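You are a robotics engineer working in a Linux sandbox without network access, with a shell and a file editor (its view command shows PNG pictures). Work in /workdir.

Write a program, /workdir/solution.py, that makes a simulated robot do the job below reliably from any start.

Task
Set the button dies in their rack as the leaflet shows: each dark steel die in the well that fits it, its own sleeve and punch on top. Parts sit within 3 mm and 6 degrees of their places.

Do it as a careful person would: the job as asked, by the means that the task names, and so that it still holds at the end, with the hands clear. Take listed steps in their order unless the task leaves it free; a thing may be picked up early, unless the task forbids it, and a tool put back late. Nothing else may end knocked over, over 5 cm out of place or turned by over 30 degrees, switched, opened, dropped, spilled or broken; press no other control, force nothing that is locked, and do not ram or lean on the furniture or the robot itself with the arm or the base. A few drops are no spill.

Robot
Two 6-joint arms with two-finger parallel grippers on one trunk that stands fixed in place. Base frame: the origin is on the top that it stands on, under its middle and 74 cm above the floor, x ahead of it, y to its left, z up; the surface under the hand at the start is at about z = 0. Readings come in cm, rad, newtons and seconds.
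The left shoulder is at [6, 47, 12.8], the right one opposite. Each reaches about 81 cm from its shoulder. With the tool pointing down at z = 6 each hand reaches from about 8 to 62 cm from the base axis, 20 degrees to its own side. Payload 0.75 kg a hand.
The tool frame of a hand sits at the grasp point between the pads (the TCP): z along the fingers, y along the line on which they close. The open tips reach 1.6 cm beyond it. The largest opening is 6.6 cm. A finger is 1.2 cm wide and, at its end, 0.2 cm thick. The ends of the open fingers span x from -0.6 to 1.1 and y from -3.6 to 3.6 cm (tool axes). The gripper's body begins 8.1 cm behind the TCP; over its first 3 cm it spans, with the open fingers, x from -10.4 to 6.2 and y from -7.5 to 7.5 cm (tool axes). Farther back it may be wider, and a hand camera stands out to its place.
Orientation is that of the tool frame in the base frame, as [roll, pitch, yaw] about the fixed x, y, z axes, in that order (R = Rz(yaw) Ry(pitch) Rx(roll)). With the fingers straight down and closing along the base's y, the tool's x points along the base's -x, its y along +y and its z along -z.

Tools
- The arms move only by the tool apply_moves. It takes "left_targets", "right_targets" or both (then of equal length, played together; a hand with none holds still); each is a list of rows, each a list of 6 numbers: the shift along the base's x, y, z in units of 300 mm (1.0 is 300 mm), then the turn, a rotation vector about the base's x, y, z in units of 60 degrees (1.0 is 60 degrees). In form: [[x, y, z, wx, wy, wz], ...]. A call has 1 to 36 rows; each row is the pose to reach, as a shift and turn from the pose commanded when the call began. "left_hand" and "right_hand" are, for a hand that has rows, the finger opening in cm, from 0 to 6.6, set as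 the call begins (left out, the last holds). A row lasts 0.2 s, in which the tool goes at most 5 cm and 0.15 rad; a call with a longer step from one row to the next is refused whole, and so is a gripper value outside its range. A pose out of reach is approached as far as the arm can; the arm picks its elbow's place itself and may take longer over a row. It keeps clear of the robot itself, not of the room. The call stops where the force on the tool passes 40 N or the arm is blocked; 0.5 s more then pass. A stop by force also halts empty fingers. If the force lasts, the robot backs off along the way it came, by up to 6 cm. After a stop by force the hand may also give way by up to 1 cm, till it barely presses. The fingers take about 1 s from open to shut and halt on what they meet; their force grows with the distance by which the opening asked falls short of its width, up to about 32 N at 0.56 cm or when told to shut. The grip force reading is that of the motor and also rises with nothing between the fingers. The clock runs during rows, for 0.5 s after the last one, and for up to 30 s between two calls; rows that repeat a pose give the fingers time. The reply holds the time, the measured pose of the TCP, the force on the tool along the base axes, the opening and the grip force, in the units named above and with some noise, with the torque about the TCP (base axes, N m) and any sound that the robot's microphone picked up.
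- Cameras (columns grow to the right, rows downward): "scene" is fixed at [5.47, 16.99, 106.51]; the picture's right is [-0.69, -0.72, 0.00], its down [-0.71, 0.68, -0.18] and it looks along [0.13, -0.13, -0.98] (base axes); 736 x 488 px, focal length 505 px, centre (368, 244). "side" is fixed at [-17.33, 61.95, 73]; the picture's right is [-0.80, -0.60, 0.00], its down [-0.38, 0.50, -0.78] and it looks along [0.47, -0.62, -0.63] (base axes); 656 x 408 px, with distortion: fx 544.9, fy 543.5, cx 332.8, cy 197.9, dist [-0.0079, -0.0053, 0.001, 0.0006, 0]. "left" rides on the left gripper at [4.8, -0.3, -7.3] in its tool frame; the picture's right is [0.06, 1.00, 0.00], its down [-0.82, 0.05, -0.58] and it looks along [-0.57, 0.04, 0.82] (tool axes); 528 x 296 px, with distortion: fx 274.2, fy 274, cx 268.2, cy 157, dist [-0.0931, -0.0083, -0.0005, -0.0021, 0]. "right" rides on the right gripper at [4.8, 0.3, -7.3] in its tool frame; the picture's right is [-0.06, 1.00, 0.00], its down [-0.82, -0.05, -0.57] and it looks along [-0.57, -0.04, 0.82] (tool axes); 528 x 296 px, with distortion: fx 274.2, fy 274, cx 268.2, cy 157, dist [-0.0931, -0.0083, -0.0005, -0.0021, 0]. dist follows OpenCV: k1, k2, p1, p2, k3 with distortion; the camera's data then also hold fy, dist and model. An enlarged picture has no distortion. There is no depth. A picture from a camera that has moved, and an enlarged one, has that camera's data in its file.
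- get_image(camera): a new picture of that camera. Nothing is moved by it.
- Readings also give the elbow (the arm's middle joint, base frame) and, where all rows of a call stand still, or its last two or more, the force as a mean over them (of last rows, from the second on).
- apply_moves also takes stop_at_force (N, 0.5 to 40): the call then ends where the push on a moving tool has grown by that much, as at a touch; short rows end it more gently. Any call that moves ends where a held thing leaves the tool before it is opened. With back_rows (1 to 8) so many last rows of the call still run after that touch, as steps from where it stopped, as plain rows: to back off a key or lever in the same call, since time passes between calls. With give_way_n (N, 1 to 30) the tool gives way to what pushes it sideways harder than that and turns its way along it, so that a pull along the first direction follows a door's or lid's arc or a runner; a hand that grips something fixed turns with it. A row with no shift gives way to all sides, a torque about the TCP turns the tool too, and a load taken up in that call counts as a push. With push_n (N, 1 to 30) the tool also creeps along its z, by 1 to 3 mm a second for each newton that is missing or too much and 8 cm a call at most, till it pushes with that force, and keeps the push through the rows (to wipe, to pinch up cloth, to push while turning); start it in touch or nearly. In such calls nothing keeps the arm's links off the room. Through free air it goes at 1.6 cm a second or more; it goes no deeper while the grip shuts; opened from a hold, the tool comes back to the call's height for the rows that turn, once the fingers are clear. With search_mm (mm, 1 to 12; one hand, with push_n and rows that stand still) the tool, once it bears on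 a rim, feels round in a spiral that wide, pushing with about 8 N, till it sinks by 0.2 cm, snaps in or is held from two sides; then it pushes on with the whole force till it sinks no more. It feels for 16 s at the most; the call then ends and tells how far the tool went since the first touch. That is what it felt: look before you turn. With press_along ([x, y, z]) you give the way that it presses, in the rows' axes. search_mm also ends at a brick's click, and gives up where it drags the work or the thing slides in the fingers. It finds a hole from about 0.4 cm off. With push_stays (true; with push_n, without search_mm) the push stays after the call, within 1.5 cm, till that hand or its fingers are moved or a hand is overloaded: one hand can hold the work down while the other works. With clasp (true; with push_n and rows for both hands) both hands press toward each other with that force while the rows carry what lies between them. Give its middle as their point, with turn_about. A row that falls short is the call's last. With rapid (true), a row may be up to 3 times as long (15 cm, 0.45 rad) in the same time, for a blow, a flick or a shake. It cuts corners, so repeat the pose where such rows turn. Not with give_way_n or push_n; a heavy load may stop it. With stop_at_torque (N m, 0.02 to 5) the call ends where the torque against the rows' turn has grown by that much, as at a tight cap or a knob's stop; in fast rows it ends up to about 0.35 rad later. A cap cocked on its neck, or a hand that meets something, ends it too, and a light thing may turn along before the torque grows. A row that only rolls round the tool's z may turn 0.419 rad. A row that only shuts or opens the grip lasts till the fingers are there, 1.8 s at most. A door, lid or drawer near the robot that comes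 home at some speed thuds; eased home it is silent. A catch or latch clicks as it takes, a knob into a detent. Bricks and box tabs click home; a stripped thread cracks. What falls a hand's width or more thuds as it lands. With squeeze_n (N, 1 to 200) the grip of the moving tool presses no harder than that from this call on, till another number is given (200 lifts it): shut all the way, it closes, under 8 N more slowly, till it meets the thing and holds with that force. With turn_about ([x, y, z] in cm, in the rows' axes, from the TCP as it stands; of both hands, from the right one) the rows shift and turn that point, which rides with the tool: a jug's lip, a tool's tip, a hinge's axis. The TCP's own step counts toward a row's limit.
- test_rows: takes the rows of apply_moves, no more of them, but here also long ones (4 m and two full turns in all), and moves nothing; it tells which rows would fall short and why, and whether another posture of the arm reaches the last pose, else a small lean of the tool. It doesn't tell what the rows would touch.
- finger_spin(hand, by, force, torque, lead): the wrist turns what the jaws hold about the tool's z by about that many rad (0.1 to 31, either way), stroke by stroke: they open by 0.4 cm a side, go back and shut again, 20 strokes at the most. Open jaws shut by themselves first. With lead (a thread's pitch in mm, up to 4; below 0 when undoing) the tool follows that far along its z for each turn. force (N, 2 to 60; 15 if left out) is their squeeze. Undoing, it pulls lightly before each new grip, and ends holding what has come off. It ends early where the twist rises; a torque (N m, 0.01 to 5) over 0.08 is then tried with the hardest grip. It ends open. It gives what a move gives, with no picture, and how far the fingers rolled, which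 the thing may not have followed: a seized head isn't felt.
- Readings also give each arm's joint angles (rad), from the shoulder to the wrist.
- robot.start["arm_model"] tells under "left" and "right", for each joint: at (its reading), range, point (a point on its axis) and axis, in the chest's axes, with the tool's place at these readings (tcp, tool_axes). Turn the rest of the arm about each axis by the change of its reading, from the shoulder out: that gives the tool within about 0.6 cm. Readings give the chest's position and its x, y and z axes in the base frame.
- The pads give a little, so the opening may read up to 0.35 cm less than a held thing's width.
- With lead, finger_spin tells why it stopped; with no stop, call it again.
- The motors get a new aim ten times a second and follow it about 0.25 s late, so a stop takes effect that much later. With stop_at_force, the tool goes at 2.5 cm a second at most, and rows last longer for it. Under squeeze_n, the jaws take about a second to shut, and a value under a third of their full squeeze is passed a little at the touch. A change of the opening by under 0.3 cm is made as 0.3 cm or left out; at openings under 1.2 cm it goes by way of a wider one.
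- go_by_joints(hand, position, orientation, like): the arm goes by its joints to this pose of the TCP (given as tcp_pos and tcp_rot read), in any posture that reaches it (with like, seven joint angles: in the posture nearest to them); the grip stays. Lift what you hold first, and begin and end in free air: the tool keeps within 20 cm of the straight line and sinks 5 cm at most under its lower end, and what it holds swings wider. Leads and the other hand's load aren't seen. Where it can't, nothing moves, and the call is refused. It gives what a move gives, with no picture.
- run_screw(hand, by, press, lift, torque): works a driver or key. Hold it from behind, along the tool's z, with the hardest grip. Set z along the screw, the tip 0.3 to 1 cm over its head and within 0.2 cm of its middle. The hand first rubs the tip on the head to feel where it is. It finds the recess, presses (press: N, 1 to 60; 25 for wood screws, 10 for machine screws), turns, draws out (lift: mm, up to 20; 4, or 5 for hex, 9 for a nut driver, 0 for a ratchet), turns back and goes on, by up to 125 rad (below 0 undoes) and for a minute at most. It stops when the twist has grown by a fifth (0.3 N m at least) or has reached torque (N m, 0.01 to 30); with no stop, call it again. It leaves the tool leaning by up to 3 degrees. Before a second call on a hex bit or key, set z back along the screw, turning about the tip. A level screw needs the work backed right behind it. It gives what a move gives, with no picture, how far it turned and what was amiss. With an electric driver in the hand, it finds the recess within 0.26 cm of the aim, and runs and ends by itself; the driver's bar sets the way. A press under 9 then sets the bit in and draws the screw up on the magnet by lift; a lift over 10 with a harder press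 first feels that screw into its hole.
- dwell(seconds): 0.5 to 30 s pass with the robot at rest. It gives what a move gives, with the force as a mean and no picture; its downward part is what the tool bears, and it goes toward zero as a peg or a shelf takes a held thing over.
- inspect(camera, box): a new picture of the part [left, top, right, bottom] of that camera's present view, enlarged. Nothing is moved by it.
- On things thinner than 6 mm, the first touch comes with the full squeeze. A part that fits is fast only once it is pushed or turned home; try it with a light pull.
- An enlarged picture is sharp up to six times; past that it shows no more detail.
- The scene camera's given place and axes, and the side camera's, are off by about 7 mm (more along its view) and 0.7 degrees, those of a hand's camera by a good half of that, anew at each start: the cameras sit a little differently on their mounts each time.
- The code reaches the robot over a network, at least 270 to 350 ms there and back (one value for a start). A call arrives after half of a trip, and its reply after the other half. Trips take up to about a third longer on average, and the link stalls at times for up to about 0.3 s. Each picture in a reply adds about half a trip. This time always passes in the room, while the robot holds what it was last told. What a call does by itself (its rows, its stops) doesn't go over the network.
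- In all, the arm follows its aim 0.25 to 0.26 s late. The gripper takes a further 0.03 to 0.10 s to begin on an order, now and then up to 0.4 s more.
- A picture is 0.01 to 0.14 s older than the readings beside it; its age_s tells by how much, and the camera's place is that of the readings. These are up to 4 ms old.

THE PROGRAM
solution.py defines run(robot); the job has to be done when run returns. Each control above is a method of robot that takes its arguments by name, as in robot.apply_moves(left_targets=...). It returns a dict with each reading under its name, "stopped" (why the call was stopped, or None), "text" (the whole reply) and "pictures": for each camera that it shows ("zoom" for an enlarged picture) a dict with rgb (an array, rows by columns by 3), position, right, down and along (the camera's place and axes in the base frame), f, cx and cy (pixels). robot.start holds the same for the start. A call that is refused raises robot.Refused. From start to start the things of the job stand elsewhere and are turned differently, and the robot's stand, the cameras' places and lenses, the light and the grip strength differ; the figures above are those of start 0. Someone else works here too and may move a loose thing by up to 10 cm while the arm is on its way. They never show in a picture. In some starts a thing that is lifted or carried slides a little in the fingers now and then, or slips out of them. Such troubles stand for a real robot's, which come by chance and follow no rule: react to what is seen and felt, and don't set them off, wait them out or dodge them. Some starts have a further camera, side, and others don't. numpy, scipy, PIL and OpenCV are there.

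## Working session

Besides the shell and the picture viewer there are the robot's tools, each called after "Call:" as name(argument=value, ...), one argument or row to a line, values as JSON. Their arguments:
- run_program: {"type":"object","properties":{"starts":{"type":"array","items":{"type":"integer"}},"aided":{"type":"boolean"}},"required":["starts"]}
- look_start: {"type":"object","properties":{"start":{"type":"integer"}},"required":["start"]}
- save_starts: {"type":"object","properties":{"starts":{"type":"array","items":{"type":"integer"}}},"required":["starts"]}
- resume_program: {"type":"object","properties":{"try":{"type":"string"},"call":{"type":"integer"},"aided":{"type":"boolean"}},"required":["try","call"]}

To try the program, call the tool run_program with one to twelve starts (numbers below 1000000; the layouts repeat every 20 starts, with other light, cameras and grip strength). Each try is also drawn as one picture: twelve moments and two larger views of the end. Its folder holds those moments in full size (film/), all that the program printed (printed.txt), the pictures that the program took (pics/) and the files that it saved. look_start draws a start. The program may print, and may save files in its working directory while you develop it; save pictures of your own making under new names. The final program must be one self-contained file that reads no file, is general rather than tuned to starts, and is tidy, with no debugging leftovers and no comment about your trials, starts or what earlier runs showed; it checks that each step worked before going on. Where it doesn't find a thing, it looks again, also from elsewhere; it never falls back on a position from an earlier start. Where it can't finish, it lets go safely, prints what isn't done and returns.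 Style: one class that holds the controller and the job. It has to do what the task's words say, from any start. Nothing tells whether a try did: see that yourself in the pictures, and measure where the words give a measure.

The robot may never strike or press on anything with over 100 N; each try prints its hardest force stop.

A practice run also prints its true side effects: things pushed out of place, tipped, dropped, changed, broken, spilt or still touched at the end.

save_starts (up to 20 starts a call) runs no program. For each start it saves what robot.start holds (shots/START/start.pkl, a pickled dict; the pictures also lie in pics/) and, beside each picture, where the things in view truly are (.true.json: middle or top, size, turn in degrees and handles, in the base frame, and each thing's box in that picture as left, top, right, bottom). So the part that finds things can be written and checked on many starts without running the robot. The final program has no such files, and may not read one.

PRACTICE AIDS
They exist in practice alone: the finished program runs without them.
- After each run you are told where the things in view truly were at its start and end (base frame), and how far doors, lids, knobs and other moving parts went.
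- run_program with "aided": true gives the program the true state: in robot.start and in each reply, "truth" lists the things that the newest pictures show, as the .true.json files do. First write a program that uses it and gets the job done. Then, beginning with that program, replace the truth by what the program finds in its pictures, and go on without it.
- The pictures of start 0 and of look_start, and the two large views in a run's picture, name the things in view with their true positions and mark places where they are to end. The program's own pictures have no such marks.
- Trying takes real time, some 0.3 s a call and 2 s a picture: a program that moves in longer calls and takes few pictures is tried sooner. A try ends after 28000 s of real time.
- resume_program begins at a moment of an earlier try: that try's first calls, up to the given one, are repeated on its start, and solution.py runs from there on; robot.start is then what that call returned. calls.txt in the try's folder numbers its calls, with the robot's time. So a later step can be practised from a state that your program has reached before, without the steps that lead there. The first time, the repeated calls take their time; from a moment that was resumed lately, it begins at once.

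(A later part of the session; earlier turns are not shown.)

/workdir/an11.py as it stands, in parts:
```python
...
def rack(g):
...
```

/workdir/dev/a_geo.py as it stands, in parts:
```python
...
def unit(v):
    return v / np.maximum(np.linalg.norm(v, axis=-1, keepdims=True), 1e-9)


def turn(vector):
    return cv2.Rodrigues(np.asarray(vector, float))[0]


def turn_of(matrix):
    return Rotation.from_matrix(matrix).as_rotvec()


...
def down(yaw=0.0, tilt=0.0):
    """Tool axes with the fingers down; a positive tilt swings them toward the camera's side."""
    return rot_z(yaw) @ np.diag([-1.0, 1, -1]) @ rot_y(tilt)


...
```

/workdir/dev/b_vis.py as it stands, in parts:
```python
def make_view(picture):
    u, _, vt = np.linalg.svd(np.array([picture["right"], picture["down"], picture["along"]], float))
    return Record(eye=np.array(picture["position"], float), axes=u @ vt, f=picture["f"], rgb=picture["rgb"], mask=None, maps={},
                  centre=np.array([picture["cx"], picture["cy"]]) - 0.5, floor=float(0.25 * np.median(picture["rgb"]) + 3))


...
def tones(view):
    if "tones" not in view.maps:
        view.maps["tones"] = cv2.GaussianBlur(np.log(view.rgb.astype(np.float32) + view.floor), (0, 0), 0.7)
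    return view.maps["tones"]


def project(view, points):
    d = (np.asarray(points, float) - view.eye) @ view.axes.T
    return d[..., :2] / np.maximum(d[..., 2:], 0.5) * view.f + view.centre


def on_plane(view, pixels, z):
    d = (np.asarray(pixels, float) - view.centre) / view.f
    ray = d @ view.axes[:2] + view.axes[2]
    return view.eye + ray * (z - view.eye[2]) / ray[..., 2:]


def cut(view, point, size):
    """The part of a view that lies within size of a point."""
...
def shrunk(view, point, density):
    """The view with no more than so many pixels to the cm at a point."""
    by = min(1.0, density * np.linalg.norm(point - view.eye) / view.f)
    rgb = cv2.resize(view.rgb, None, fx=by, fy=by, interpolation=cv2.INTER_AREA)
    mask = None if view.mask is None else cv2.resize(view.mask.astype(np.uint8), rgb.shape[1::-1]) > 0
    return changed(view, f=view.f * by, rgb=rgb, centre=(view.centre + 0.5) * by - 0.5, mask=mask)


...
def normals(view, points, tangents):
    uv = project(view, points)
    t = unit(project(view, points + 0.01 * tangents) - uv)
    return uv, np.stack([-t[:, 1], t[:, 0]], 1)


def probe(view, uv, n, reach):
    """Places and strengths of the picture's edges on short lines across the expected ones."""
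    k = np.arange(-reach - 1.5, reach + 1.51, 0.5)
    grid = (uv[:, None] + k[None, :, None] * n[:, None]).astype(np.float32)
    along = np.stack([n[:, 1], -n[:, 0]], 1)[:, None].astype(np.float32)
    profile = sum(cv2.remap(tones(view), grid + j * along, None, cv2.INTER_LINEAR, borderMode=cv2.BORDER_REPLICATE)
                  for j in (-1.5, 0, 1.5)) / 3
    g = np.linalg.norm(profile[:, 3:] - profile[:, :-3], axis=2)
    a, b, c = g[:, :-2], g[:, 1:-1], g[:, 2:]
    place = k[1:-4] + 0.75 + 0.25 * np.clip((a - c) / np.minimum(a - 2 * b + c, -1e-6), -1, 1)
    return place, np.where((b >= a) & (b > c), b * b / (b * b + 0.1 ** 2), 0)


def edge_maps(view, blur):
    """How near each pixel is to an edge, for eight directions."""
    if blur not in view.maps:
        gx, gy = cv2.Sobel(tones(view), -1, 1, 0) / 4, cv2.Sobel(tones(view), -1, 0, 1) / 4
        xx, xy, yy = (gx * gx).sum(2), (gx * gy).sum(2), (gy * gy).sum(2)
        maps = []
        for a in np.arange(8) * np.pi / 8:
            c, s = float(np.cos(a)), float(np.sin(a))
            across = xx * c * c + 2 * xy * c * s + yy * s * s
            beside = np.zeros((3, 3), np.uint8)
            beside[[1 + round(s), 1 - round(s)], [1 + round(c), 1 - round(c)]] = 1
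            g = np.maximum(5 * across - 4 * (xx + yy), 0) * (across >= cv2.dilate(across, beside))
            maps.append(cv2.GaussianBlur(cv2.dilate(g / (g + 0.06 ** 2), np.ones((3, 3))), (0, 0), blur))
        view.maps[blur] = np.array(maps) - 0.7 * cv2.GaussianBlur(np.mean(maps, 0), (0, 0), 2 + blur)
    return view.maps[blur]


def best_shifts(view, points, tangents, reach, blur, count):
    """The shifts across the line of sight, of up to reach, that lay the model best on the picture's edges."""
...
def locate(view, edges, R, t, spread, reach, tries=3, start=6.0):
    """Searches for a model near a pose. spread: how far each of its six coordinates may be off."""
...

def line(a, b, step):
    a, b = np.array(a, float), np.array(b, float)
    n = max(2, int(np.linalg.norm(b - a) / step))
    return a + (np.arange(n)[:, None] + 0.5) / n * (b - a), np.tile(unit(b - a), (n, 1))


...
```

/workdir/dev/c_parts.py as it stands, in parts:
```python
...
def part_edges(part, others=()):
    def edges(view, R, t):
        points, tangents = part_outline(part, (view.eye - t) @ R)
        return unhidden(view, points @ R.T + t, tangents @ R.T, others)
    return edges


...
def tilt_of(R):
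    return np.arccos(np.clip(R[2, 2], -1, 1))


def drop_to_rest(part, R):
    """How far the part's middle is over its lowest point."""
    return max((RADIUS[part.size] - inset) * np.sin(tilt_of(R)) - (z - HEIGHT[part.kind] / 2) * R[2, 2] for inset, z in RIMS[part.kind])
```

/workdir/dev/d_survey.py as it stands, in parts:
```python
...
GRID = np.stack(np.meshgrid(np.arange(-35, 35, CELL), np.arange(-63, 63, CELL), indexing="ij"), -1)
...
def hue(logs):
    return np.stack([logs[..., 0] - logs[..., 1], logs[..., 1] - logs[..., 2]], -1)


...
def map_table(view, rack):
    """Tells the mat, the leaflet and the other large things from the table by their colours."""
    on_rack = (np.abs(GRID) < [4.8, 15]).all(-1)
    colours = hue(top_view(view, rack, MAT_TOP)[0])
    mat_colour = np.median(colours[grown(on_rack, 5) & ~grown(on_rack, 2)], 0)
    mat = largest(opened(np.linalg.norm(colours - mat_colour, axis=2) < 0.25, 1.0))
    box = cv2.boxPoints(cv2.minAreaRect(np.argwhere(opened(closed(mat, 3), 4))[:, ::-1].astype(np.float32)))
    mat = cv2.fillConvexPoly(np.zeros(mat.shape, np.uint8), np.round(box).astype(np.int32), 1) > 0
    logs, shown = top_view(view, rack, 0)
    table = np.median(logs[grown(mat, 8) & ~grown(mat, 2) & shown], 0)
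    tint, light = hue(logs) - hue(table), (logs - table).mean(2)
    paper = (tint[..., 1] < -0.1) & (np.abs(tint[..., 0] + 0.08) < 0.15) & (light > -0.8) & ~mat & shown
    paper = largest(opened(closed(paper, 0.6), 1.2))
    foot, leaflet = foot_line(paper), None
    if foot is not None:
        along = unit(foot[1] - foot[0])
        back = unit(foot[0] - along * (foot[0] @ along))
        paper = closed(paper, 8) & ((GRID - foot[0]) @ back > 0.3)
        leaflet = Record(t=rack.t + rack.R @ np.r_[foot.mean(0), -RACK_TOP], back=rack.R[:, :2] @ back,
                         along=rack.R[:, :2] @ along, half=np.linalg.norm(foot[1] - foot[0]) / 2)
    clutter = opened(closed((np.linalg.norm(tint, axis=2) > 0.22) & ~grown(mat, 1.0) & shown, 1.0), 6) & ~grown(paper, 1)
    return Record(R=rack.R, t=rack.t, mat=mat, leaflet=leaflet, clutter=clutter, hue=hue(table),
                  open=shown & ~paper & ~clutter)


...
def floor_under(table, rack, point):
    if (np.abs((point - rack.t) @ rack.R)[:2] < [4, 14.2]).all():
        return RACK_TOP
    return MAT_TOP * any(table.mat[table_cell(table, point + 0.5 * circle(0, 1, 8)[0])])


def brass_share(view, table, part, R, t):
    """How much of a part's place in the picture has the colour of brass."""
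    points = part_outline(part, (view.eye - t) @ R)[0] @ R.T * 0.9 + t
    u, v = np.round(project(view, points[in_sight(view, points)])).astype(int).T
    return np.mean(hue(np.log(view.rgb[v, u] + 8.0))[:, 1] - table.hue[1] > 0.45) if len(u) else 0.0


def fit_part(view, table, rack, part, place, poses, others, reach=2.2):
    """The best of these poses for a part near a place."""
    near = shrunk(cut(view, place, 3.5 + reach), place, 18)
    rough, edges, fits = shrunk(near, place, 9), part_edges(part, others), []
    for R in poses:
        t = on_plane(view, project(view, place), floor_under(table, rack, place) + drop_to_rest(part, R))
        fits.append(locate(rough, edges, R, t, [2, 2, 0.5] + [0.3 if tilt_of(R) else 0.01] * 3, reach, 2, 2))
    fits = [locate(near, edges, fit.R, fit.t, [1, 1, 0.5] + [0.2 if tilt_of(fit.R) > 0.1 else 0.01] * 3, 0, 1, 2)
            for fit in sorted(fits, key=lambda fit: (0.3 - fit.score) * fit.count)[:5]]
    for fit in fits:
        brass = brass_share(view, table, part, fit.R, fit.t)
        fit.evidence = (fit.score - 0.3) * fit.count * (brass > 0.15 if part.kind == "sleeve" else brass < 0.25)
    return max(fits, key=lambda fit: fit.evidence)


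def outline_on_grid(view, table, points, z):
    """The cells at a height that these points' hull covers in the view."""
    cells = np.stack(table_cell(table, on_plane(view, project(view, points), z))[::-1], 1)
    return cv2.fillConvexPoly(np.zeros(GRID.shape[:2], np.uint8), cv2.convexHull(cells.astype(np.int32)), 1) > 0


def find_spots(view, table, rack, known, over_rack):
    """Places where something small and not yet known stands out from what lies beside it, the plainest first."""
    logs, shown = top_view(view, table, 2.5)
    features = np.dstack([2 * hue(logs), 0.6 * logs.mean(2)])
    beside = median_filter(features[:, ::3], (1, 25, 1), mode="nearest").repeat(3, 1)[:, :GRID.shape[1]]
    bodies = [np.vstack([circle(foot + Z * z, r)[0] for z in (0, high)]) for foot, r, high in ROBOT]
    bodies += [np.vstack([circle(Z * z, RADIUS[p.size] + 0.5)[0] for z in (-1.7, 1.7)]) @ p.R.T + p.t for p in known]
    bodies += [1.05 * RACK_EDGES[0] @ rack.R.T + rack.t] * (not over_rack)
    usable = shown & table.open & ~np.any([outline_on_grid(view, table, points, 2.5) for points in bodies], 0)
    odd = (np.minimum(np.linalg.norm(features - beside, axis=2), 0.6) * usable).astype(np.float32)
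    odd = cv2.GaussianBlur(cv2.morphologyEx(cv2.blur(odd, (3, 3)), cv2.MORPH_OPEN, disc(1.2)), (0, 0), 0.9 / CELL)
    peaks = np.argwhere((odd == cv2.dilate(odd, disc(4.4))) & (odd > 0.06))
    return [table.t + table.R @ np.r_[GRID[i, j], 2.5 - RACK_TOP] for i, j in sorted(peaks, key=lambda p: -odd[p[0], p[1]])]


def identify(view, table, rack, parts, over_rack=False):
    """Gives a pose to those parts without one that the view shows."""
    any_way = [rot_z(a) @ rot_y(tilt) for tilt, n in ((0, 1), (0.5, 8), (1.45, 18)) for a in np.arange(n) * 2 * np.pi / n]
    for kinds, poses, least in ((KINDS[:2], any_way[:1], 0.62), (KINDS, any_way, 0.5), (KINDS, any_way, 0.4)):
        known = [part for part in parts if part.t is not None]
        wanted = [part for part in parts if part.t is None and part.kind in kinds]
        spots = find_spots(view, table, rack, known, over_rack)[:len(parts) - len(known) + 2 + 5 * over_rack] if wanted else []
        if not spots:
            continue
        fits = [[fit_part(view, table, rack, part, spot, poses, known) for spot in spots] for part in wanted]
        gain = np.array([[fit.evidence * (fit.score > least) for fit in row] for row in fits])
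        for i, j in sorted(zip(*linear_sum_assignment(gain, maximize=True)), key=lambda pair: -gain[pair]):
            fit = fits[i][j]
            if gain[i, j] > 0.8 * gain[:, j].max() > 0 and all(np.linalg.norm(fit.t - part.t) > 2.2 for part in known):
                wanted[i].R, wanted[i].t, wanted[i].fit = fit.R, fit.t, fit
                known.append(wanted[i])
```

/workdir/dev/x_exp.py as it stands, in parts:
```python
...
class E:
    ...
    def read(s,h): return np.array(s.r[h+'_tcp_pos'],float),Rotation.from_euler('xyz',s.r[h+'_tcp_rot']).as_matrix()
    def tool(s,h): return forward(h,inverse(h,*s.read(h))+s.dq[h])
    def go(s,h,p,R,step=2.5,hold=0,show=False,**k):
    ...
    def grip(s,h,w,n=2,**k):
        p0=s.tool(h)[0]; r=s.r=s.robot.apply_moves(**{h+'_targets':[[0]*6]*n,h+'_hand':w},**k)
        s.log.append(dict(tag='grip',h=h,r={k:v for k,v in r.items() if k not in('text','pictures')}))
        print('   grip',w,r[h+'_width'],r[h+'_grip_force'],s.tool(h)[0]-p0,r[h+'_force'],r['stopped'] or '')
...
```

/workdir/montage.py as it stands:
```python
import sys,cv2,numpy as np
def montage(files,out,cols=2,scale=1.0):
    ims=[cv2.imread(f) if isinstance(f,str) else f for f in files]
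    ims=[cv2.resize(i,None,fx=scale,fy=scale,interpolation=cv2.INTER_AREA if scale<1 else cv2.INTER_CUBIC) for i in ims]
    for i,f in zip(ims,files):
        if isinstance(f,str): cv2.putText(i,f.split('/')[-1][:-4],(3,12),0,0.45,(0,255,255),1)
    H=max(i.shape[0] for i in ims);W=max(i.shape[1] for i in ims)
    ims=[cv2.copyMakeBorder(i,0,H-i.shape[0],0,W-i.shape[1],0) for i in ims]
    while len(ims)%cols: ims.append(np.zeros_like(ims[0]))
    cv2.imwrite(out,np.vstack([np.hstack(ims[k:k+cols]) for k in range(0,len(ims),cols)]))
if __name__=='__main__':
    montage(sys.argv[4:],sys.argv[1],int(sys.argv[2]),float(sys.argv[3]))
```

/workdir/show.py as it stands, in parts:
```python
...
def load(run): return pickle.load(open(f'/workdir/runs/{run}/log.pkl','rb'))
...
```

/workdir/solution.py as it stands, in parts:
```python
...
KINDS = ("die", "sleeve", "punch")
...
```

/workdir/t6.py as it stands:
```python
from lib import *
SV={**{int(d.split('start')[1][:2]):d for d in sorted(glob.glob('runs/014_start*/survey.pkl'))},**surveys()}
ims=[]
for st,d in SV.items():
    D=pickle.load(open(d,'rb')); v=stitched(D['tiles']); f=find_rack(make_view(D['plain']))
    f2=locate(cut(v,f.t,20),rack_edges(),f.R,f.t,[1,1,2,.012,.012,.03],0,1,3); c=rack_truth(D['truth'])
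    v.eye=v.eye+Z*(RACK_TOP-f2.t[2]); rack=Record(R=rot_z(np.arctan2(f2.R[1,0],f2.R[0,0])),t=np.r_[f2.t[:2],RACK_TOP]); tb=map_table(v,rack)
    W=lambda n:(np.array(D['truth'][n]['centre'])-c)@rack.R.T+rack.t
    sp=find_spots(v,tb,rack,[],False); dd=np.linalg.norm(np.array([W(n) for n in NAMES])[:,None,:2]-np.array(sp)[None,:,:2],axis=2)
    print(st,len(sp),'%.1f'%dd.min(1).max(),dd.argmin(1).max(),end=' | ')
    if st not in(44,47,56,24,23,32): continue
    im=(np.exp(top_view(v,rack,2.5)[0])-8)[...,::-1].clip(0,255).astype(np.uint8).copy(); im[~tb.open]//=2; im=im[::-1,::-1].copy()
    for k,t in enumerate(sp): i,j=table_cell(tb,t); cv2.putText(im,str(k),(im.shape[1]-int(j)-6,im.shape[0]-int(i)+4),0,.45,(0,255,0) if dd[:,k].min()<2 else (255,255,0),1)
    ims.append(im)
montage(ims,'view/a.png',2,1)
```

View /workdir/view/a.png

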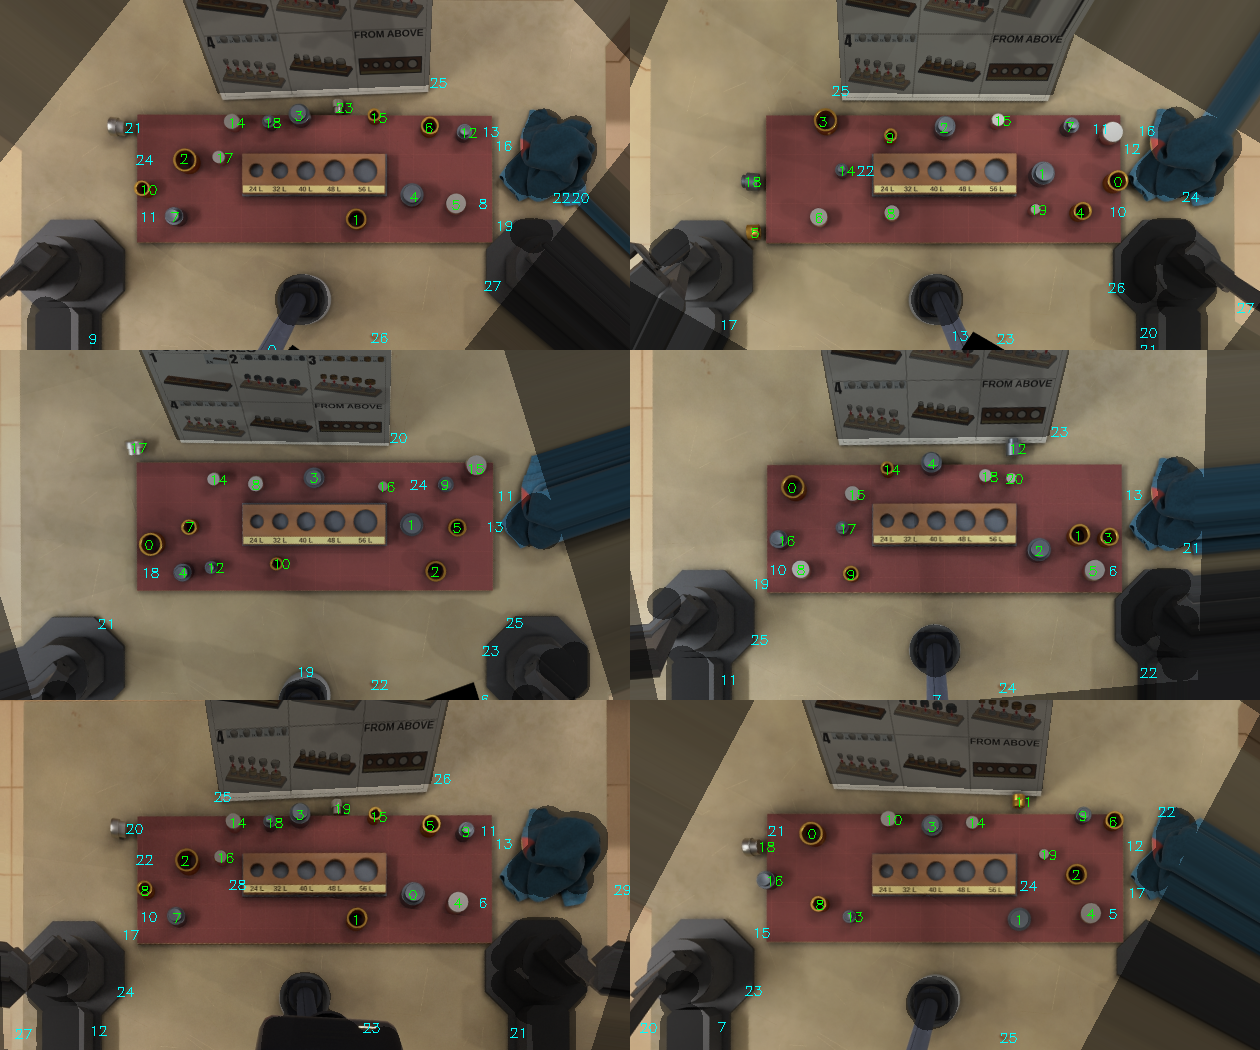

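```bash
cd /workdir && python3 - <<'E'
s=open('dev/b_vis.py').read()
s=s.replace('''def line(a, b''','''def support(view, edges, fit):
    """The share and the length of a fitted outline that the picture bears out, counting each picture edge once."""
    points, tangents = edges(view, fit.R, fit.t)
    if len(points) < 8:
        return 0.0, 0.0
    uv, n = normals(view, points, tangents)
    place, strength = probe(view, uv, n, 4)
    scale = view.f / ((fit.t - view.eye) @ view.axes[2])
    apart = uv[:, None] - uv
    across = (apart * n[:, None]).sum(2) ** 2
    weight = 0.35 / np.exp(-across / 4 - ((apart ** 2).sum(2) - across) / (0.2 * scale) ** 2).sum(1)
    return weight @ (strength * np.exp(-0.5 * place ** 2)).max(1) / weight.sum(), weight.sum()


def line(a, b''')
open('dev/b_vis.py','w').write(s)
s=open('dev/d_survey.py').read()
a=s.index("def fit_part("); b=s.index("def outline_on_grid")
s=s[:a]+'''def fit_part(near, rough, table, rack, part, place, poses, others):
    """The best of these poses for a part near a place; rough is a smaller copy of the view."""
    edges, guesses, floor = part_edges(part, others), [], floor_under(table, rack, place)
    for R in poses:
        t = on_plane(near, project(near, place), floor + drop_to_rest(part, R))
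        points, tangents = edges(rough, R, t)
        if len(points) >= 8:
            guesses += [(score + (not tilt_of(R)), R, t + shift) for shift, score in zip(*best_shifts(rough, points, tangents, 2.4, 0.8, 2))]
    fits = [Record(score=0.0, evidence=0.0)]
    for _, R, t in sorted(guesses, key=lambda g: -g[0])[:14]:
        t = on_plane(near, project(near, t), floor_under(table, rack, t) + drop_to_rest(part, R))
        fit = locate(near, edges, R, t, [2, 2, 0.5] + [0.3 if tilt_of(R) else 0.01] * 3, 0, 1, 3)
        brass = brass_share(near, table, part, fit.R, fit.t)
        if brass > 0.15 if part.kind == "sleeve" else brass < 0.25:
            fit.score, length = support(near, edges, fit)
            fit.evidence = (fit.score - 0.25) * length * (1 if tilt_of(R) else 1.4)
            fits.append(fit)
    return max(fits, key=lambda fit: fit.evidence)


'''+s[b:]
s=s.replace('''    odd = (np.minimum(np.linalg.norm(features - beside, axis=2), 0.6) * usable).astype(np.float32)
''','''    odd = np.min([np.linalg.norm(features - beside, axis=2), 2 * np.linalg.norm(hue(logs) - table.mat_hue, axis=2) - 0.2,
                  3 * np.linalg.norm(hue(logs) - hue(table.colour), axis=2) + np.maximum((logs - table.colour).mean(2), 0)], 0)
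    odd = (np.clip(odd, 0, 0.6) * usable).astype(np.float32)
''').replace("clutter=clutter, hue=hue(table),","clutter=clutter, colour=table, mat_hue=mat_colour,").replace("table.hue[1]","hue(table.colour)[1]")
s=s.replace("open=shown & ~paper & ~clutter)","open=shown & ~paper & ~clutter & (GRID @ rack.R[0, :2] + rack.t[0] > 8))")
s=s.replace('''[:len(parts) - len(known) + 2 + 5 * over_rack]''','''[:len(parts) - len(known) + 3 + 5 * over_rack]''')
s=s.replace('''        fits = [[fit_part(view, table, rack, part, spot, poses, known) for spot in spots] for part in wanted]
''','''        views = [shrunk(cut(view, spot, 5.5), spot, 18) for spot in spots]
        views = [(near, shrunk(near, spot, 9), spot) for near, spot in zip(views, spots)]
        fits = [[fit_part(near, rough, table, rack, part, spot, poses, known) for near, rough, spot in views] for part in wanted]
''').replace("(KINDS[:2], any_way[:1], 0.62), (KINDS, any_way, 0.5), (KINDS, any_way, 0.4)","(KINDS[:2], any_way[:1], 0.6), (KINDS, any_way, 0.48), (KINDS, any_way, 0.36)")
open('dev/d_survey.py','w').write(s)
E
export OMP_NUM_THREADS=1; python3 t6.py; echo; timeout 500 python3 t5.py 0 > o0.txt & timeout 500 python3 t5.py 1 > o1.txt; wait; cat o0.txt o1.txt | sort
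```

```text
42 22 1.8 16 | 44 22 1.7 16 | 46 21 1.6 15 | 47 19 1.8 16 | 48 22 1.7 17 | 49 20 1.8 16 | 51 23 1.5 18 | 52 24 1.7 17 | 54 21 1.4 15 | 56 19 1.6 16 | 20 22 1.7 18 | 21 20 1.7 18 | 22 20 1.7 15 | 23 21 1.7 16 | 24 24 1.6 15 | 25 20 1.5 15 | 26 22 1.6 16 | 28 25 1.7 16 | 29 21 1.6 18 | 27 21 1.8 16 | 30 22 1.7 19 | 31 20 1.7 17 | 32 20 1.6 15 | 33 18 1.5 15 | 34 24 1.2 18 | 35 22 1.7 16 | 36 23 1.7 18 | 37 21 1.5 16 | 38 21 1.7 18 | 39 22 1.7 16 | 
20 t17 maxerr 0.18 punch3 s0.66
21 t21 maxerr 0.16 die1 s0.76
22 t25 maxerr 0.12 die1 s0.76 sleeve1 s0.73
23 t21 maxerr 0.25 die1 s0.58
24 t17 maxerr 0.22 punch0 s0.79 punch3 s0.72
25 t16 maxerr 0.19 punch3 s0.64
26 t31 maxerr 0.44 die0 s0.54 die1 s0.72 sleeve1 s0.77
27 t26 maxerr 0.12 die2 s0.75 sleeve1 s0.77
28 t20 maxerr 0.11 sleeve1 s0.81 punch1 s0.77
29 t18 maxerr 0.15 punch0 s0.83
30 t18 maxerr 0.17
31 t18 maxerr 0.18 punch2 s0.79
32 t22 maxerr 0.28 sleeve0 s0.74 punch3 s0.71
33 t22 maxerr 0.64 die2 s0.84 punch1 s0.62
34 t23 maxerr 0.21 sleeve4 s0.74 punch3 s0.75
35 t17 maxerr 0.22 punch4 s0.74
36 t20 maxerr 80.77 WRONG punch3 d80.8 tilt20/77 s0.43
37 t17 maxerr 0.12
38 t18 maxerr 0.11
39 t22 maxerr 0.17 sleeve1 s0.78
42 t26 maxerr 0.10 die1 s0.68 sleeve1 s0.80
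44 t18 maxerr 0.33 punch0 s0.79 punch3 s0.69
46 t29 maxerr 0.38 die0 s0.70 die1 s0.67 sleeve1 s0.82
47 t26 maxerr 0.15 die2 s0.75 sleeve1 s0.76
48 t20 maxerr 0.16 sleeve1 s0.83 punch1 s0.77
49 t18 maxerr 0.28 punch0 s0.52
51 t17 maxerr 0.23 punch2 s0.80
52 t20 maxerr 0.14 sleeve0 s0.71 punch3 s0.67
54 t26 maxerr 0.45 sleeve4 s0.80 punch3 s0.74
56 t23 maxerr 0.96 WRONG punch3 d1.0 tilt84/77 s0.42
```

```bash
cd /workdir && python3 - <<'E'
s=open('dev/b_vis.py').read()
s=s.replace('''def project(view''','''def faint(view):
    """The contrast of an edge that just stands out from the picture's grain."""
    if "faint" not in view.maps:
        img = tones(view)[::3]
        view.maps["faint"] = float(np.clip(3 * np.median(np.linalg.norm(img[:, 2:] - img[:, :-2], axis=2)), 0.05, 0.1))
    return view.maps["faint"]


def project(view''').replace("b * b / (b * b + 0.1 ** 2)","b * b / (b * b + faint(view) ** 2)").replace("g / (g + 0.06 ** 2)","g / (g + (0.6 * faint(view)) ** 2)")
open('dev/b_vis.py','w').write(s)
E
export OMP_NUM_THREADS=1; timeout 500 python3 t5.py 0 > o0.txt & timeout 500 python3 t5.py 1 > o1.txt; wait; cat o0.txt o1.txt | sort | tr '\n' '|'
```

```text
20 t18 maxerr 0.20 punch3 s0.77|21 t22 maxerr 0.15 die1 s0.80|22 t25 maxerr 0.12 die1 s0.84 sleeve1 s0.76|23 t22 maxerr 0.21 die1 s0.68|24 t18 maxerr 0.23 punch0 s0.82 punch3 s0.81|25 t17 maxerr 0.18 punch3 s0.77|26 t29 maxerr 0.30 die0 s0.66 die1 s0.73 sleeve1 s0.82|27 t26 maxerr 0.12 die2 s0.80 sleeve1 s0.78|28 t22 maxerr 0.11 sleeve1 s0.83 punch1 s0.77|29 t18 maxerr 0.14 punch0 s0.87|30 t19 maxerr 0.16|31 t19 maxerr 0.19 punch2 s0.79|32 t22 maxerr 0.28 sleeve0 s0.78 punch3 s0.80|33 t22 maxerr 0.65 die2 s0.90 punch1 s0.62|34 t22 maxerr 0.17 sleeve4 s0.76 punch3 s0.74|35 t18 maxerr 0.23 punch4 s0.83|36 t18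 maxerr 0.30 punch3 s0.60|37 t18 maxerr 0.12|38 t17 maxerr 0.11|39 t22 maxerr 0.17 sleeve1 s0.82|42 t27 maxerr 0.09 die1 s0.77 sleeve1 s0.85|44 t18 maxerr 0.32 punch0 s0.82 punch3 s0.78|46 t31 maxerr 0.38 die0 s0.75 die1 s0.67 sleeve1 s0.82|47 t27 maxerr 0.15 die2 s0.85 sleeve1 s0.81|48 t23 maxerr 0.17 sleeve1 s0.86 punch1 s0.80|49 t19 maxerr 0.14 punch0 s0.68|51 t18 maxerr 0.24 punch2 s0.82|52 t22 maxerr 0.14 sleeve0 s0.73 punch3 s0.70|54 t23 maxerr 0.46 sleeve4 s0.85 punch3 s0.81|56 t20 maxerr 0.24 WRONG punch3 d0.2 tilt90/77 s0.45|
```

```bash
cd /workdir && cat > dev/r6.py <<'E'
def run(robot):
    s=E(robot); out=[]; h='left'
    s.go('right',[22,-61,27],down(-0.7)); v=make_view(robot.start['pictures']['scene'])
    p=np.array([42.,12,30]); d=unit(p-v.eye); z=unit(np.array([.7,-.7,0])-d*(d@[.7,-.7,0]))
    s.go(h,p,down(-0.8)); 
    for y,w in((np.cross(z,-d),6.6),(d,6.6),(np.cross(z,-d),3.0)):
        R=np.column_stack([np.cross(y,z),y,z]); 
        for k in(.5,1):
            p0,R0=s.tool(h); s.go(h,p,turn(turn_of(R@R0.T)*k)@R0)
        s.grip(h,w); P,RR=s.tool(h); u,vv=project(v,P-RR[:,2]*8).astype(int); r=robot.inspect(camera='scene',box=[int(u-135),int(vv-90),int(u+135),int(vv+90)])
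        out.append((r['pictures']['zoom'],P,RR,w))
    pickle.dump(out,open('g.pkl','wb'))
E
cd dev && cat a_geo.py b_vis.py c_parts.py d_survey.py x_exp.py r6.py > ../solution.py
```

```text
(no output)
```

Call:
run_program(
  starts=[30],
  aided=true,
)

```text
start 30: the program crashed; ended at 7 s after 3 calls; force stops 0; side effects: none; picture: runs/015_start30/film.png
truly, at the start (base frame, cm): tiny button die middle [24.1, 18.2, 2.9], turned 91.0 degrees; tiny die sleeve middle [41.6, 15.1, 2.4], turned 170.0 degrees; tiny die punch middle [40.7, -8.4, 2.6], turned -162.0 degrees; small button die middle [38.0, -28.2, 2.9], turned -90.0 degrees; small die sleeve middle [23.9, 24.6, 2.4], turned -39.0 degrees; small die punch middle [39.1, -13.2, 2.6], turned -169.0 degrees; medium button die middle [36.2, 31.8, 2.9], turned 14.0 degrees; medium die sleeve middle [23.3, -33.4, 2.4], turned -19.0 degrees; medium die punch middle [34.5, 17.9, 2.6], turned 82.0 degrees; large button die middle [41.9, -21.7, 2.9], turned 118.0 degrees; large die sleeve middle [30.0, -28.2, 2.4], turned -90.0 degrees; large die punch middle [21.0, 31.0, 2.6], turned 50.0 degrees; giant button die middle [30.0, -21.4, 2.9], turned -90.0 degrees; giant die sleeve middle [20.5, 0.9, 2.4], turned -79.0 degrees; giant die punch middle [29.2, -36.0, 2.6], turned -87.0 degrees; die rack middle [30.0, -2.0, 2.3], turned -90.0 degrees
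truly, at the end (base frame, cm): tiny button die middle [24.1, 18.2, 2.9], turned 91.0 degrees; tiny die sleeve middle [41.6, 15.1, 2.4], turned 170.0 degrees; tiny die punch middle [40.7, -8.4, 2.6], turned -162.0 degrees; small button die middle [38.0, -28.2, 2.9], turned -90.0 degrees; small die sleeve middle [23.9, 24.6, 2.4], turned -39.0 degrees; small die punch middle [39.1, -13.2, 2.6], turned -169.0 degrees; medium button die middle [36.2, 31.8, 2.9], turned 14.0 degrees; medium die sleeve middle [23.3, -33.4, 2.4], turned -19.0 degrees; medium die punch middle [34.5, 17.9, 2.6], turned 82.0 degrees; large button die middle [41.9, -21.7, 2.9], turned 118.0 degrees; large die sleeve middle [30.0, -28.2, 2.4], turned -90.0 degrees; large die punch middle [21.0, 31.0, 2.6], turned 50.0 degrees; giant button die middle [30.0, -21.4, 2.9], turned -90.0 degrees; giant die sleeve middle [20.5, 0.9, 2.4], turned -79.0 degrees; giant die punch middle [29.2, -36.0, 2.6], turned -87.0 degrees; button die leaflet middle [56.8, -0.6, 13.3], turned -89.0 degrees
Traceback (most recent call last):
  File "solution.py", line 646, in run
    p0,R0=s.tool(h); s.go(h,p,turn(turn_of(R@R0.T)*k)@R0)
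                     ~~~~^^^^^^^^^^^^^^^^^^^^^^^^^^^^^^^^
  File "solution.py", line 594, in go
    r=s.r=s.robot.apply_moves(**{h+'_targets':rows+rows[-1:]*hold},**k)
          ~~~~~~~~~~~~~~~~~~~^^^^^^^^^^^^^^^^^^^^^^^^^^^^^^^^^^^^^^^^^^
Refused: row 1 steps farther than a row can; nothing moved
```

```bash
cd /workdir && cat > t7.py <<'E'
from lib import *
ims=[]
for k,(pic,P,R,w) in enumerate(pickle.load(open(sorted(glob.glob('runs/*_start30/g.pkl'))[-1],'rb'))):
    v=make_view(pic); a=R[:,0] if k==1 else R[:,1]; s=22; aa,zz=np.meshgrid(np.arange(-12,12,1/s),np.arange(-22,4,1/s)); uv=project(v,P+aa[...,None]*a+zz[...,None]*R[:,2]).astype(np.float32)
    im=(255*(cv2.remap(v.rgb,uv,None,cv2.INTER_LINEAR)[...,::-1]/255.)**.55).astype(np.uint8).copy()
    for g in range(-12,12,2): cv2.line(im,((g+12)*s,0),((g+12)*s,2000),(0,200,0) if g else (0,0,255),1); cv2.putText(im,str(g),((g+12)*s+2,12),0,.4,(0,255,255),1)
    for g in range(-22,4,2): cv2.line(im,(0,(g+22)*s),(2000,(g+22)*s),(0,200,0) if g else (0,0,255),1); cv2.putText(im,str(g),(2,(g+22)*s-2),0,.4,(0,255,255),1)
    ims.append(im)
montage(ims,'view/a.png',3,1)
E
python3 t7.py
```

```text
Traceback (most recent call last):
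  File "/workdir/t7.py", line 3, in <module>
    for k,(pic,P,R,w) in enumerate(pickle.load(open(sorted(glob.glob('runs/*_start30/g.pkl'))[-1],'rb'))):
                                                    ~~~~~~~~~~~~~~~~~~~~~~~~~~~~~~~~~~~~~~~~~^^^^
IndexError: list index out of range
```

View /workdir/view/a.png

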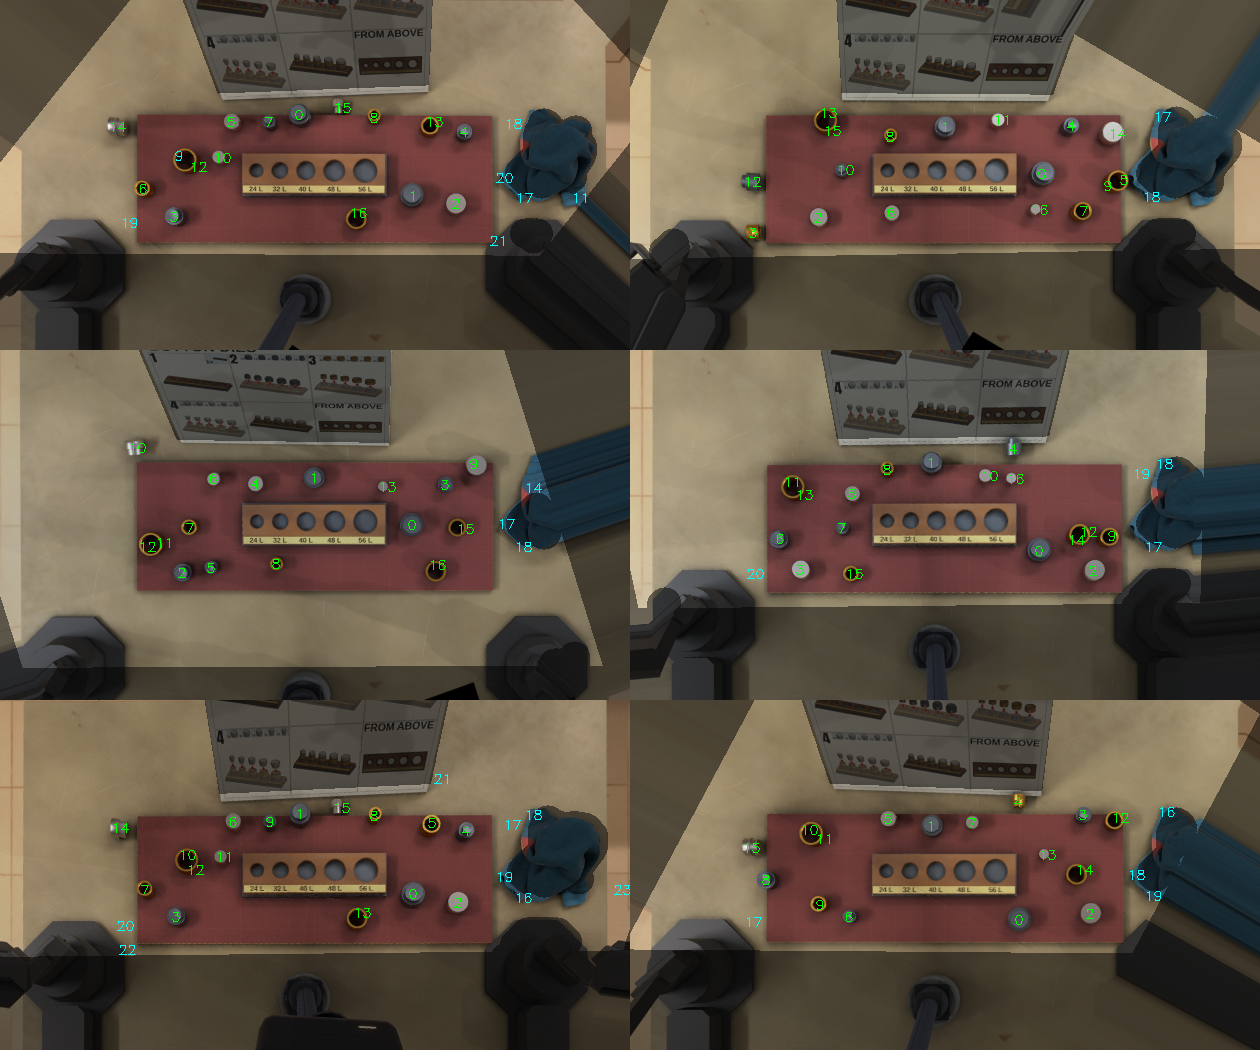

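```bash
cd /workdir && cat dev/r4.py && cat runs/011_start0/printed.txt | tail -45 && cat runs/015_start30/calls.txt | cut -c1-300
```

```text
def run(robot):
    s=E(robot); out=dict(tiles=[],zooms={})
    for h,g in SIDE.items(): s.go(h,[22,61*g,27],down(g*0.7))
    p=robot.start['pictures']['scene']; H,W=p['rgb'].shape[:2]; v=make_view(p); out['plain']=p
    for a in(0,W//2):
        for b in(0,H//2):
            r=robot.inspect(camera='scene',box=[a,b,a+W//2,b+H//2]); s.note(r); out['tiles'].append(r['pictures']['zoom'])
    for n,t in list(s.truth.items()):
        if 'shirt' in n: continue
        k=3 if 'rack' in n else 6; w,h=W/k/2,H/k/2; u,vv=np.clip(project(v,t['centre']),[w,h],[W-w,H-h])
        out['zooms'][n]=robot.inspect(camera='scene',box=[int(u-w),int(vv-h),int(u+w),int(vv+h)])['pictures']['zoom']
    out['truth']=s.truth; pickle.dump(out,open('survey.pkl','wb'))
left [  0.    11.66  16.91   0.   -28.58   0.  ]
right [  0.     9.48  18.41   0.   -27.89   0.  ]
1 4.3 s apply_moves
2 6.2 s apply_moves
```

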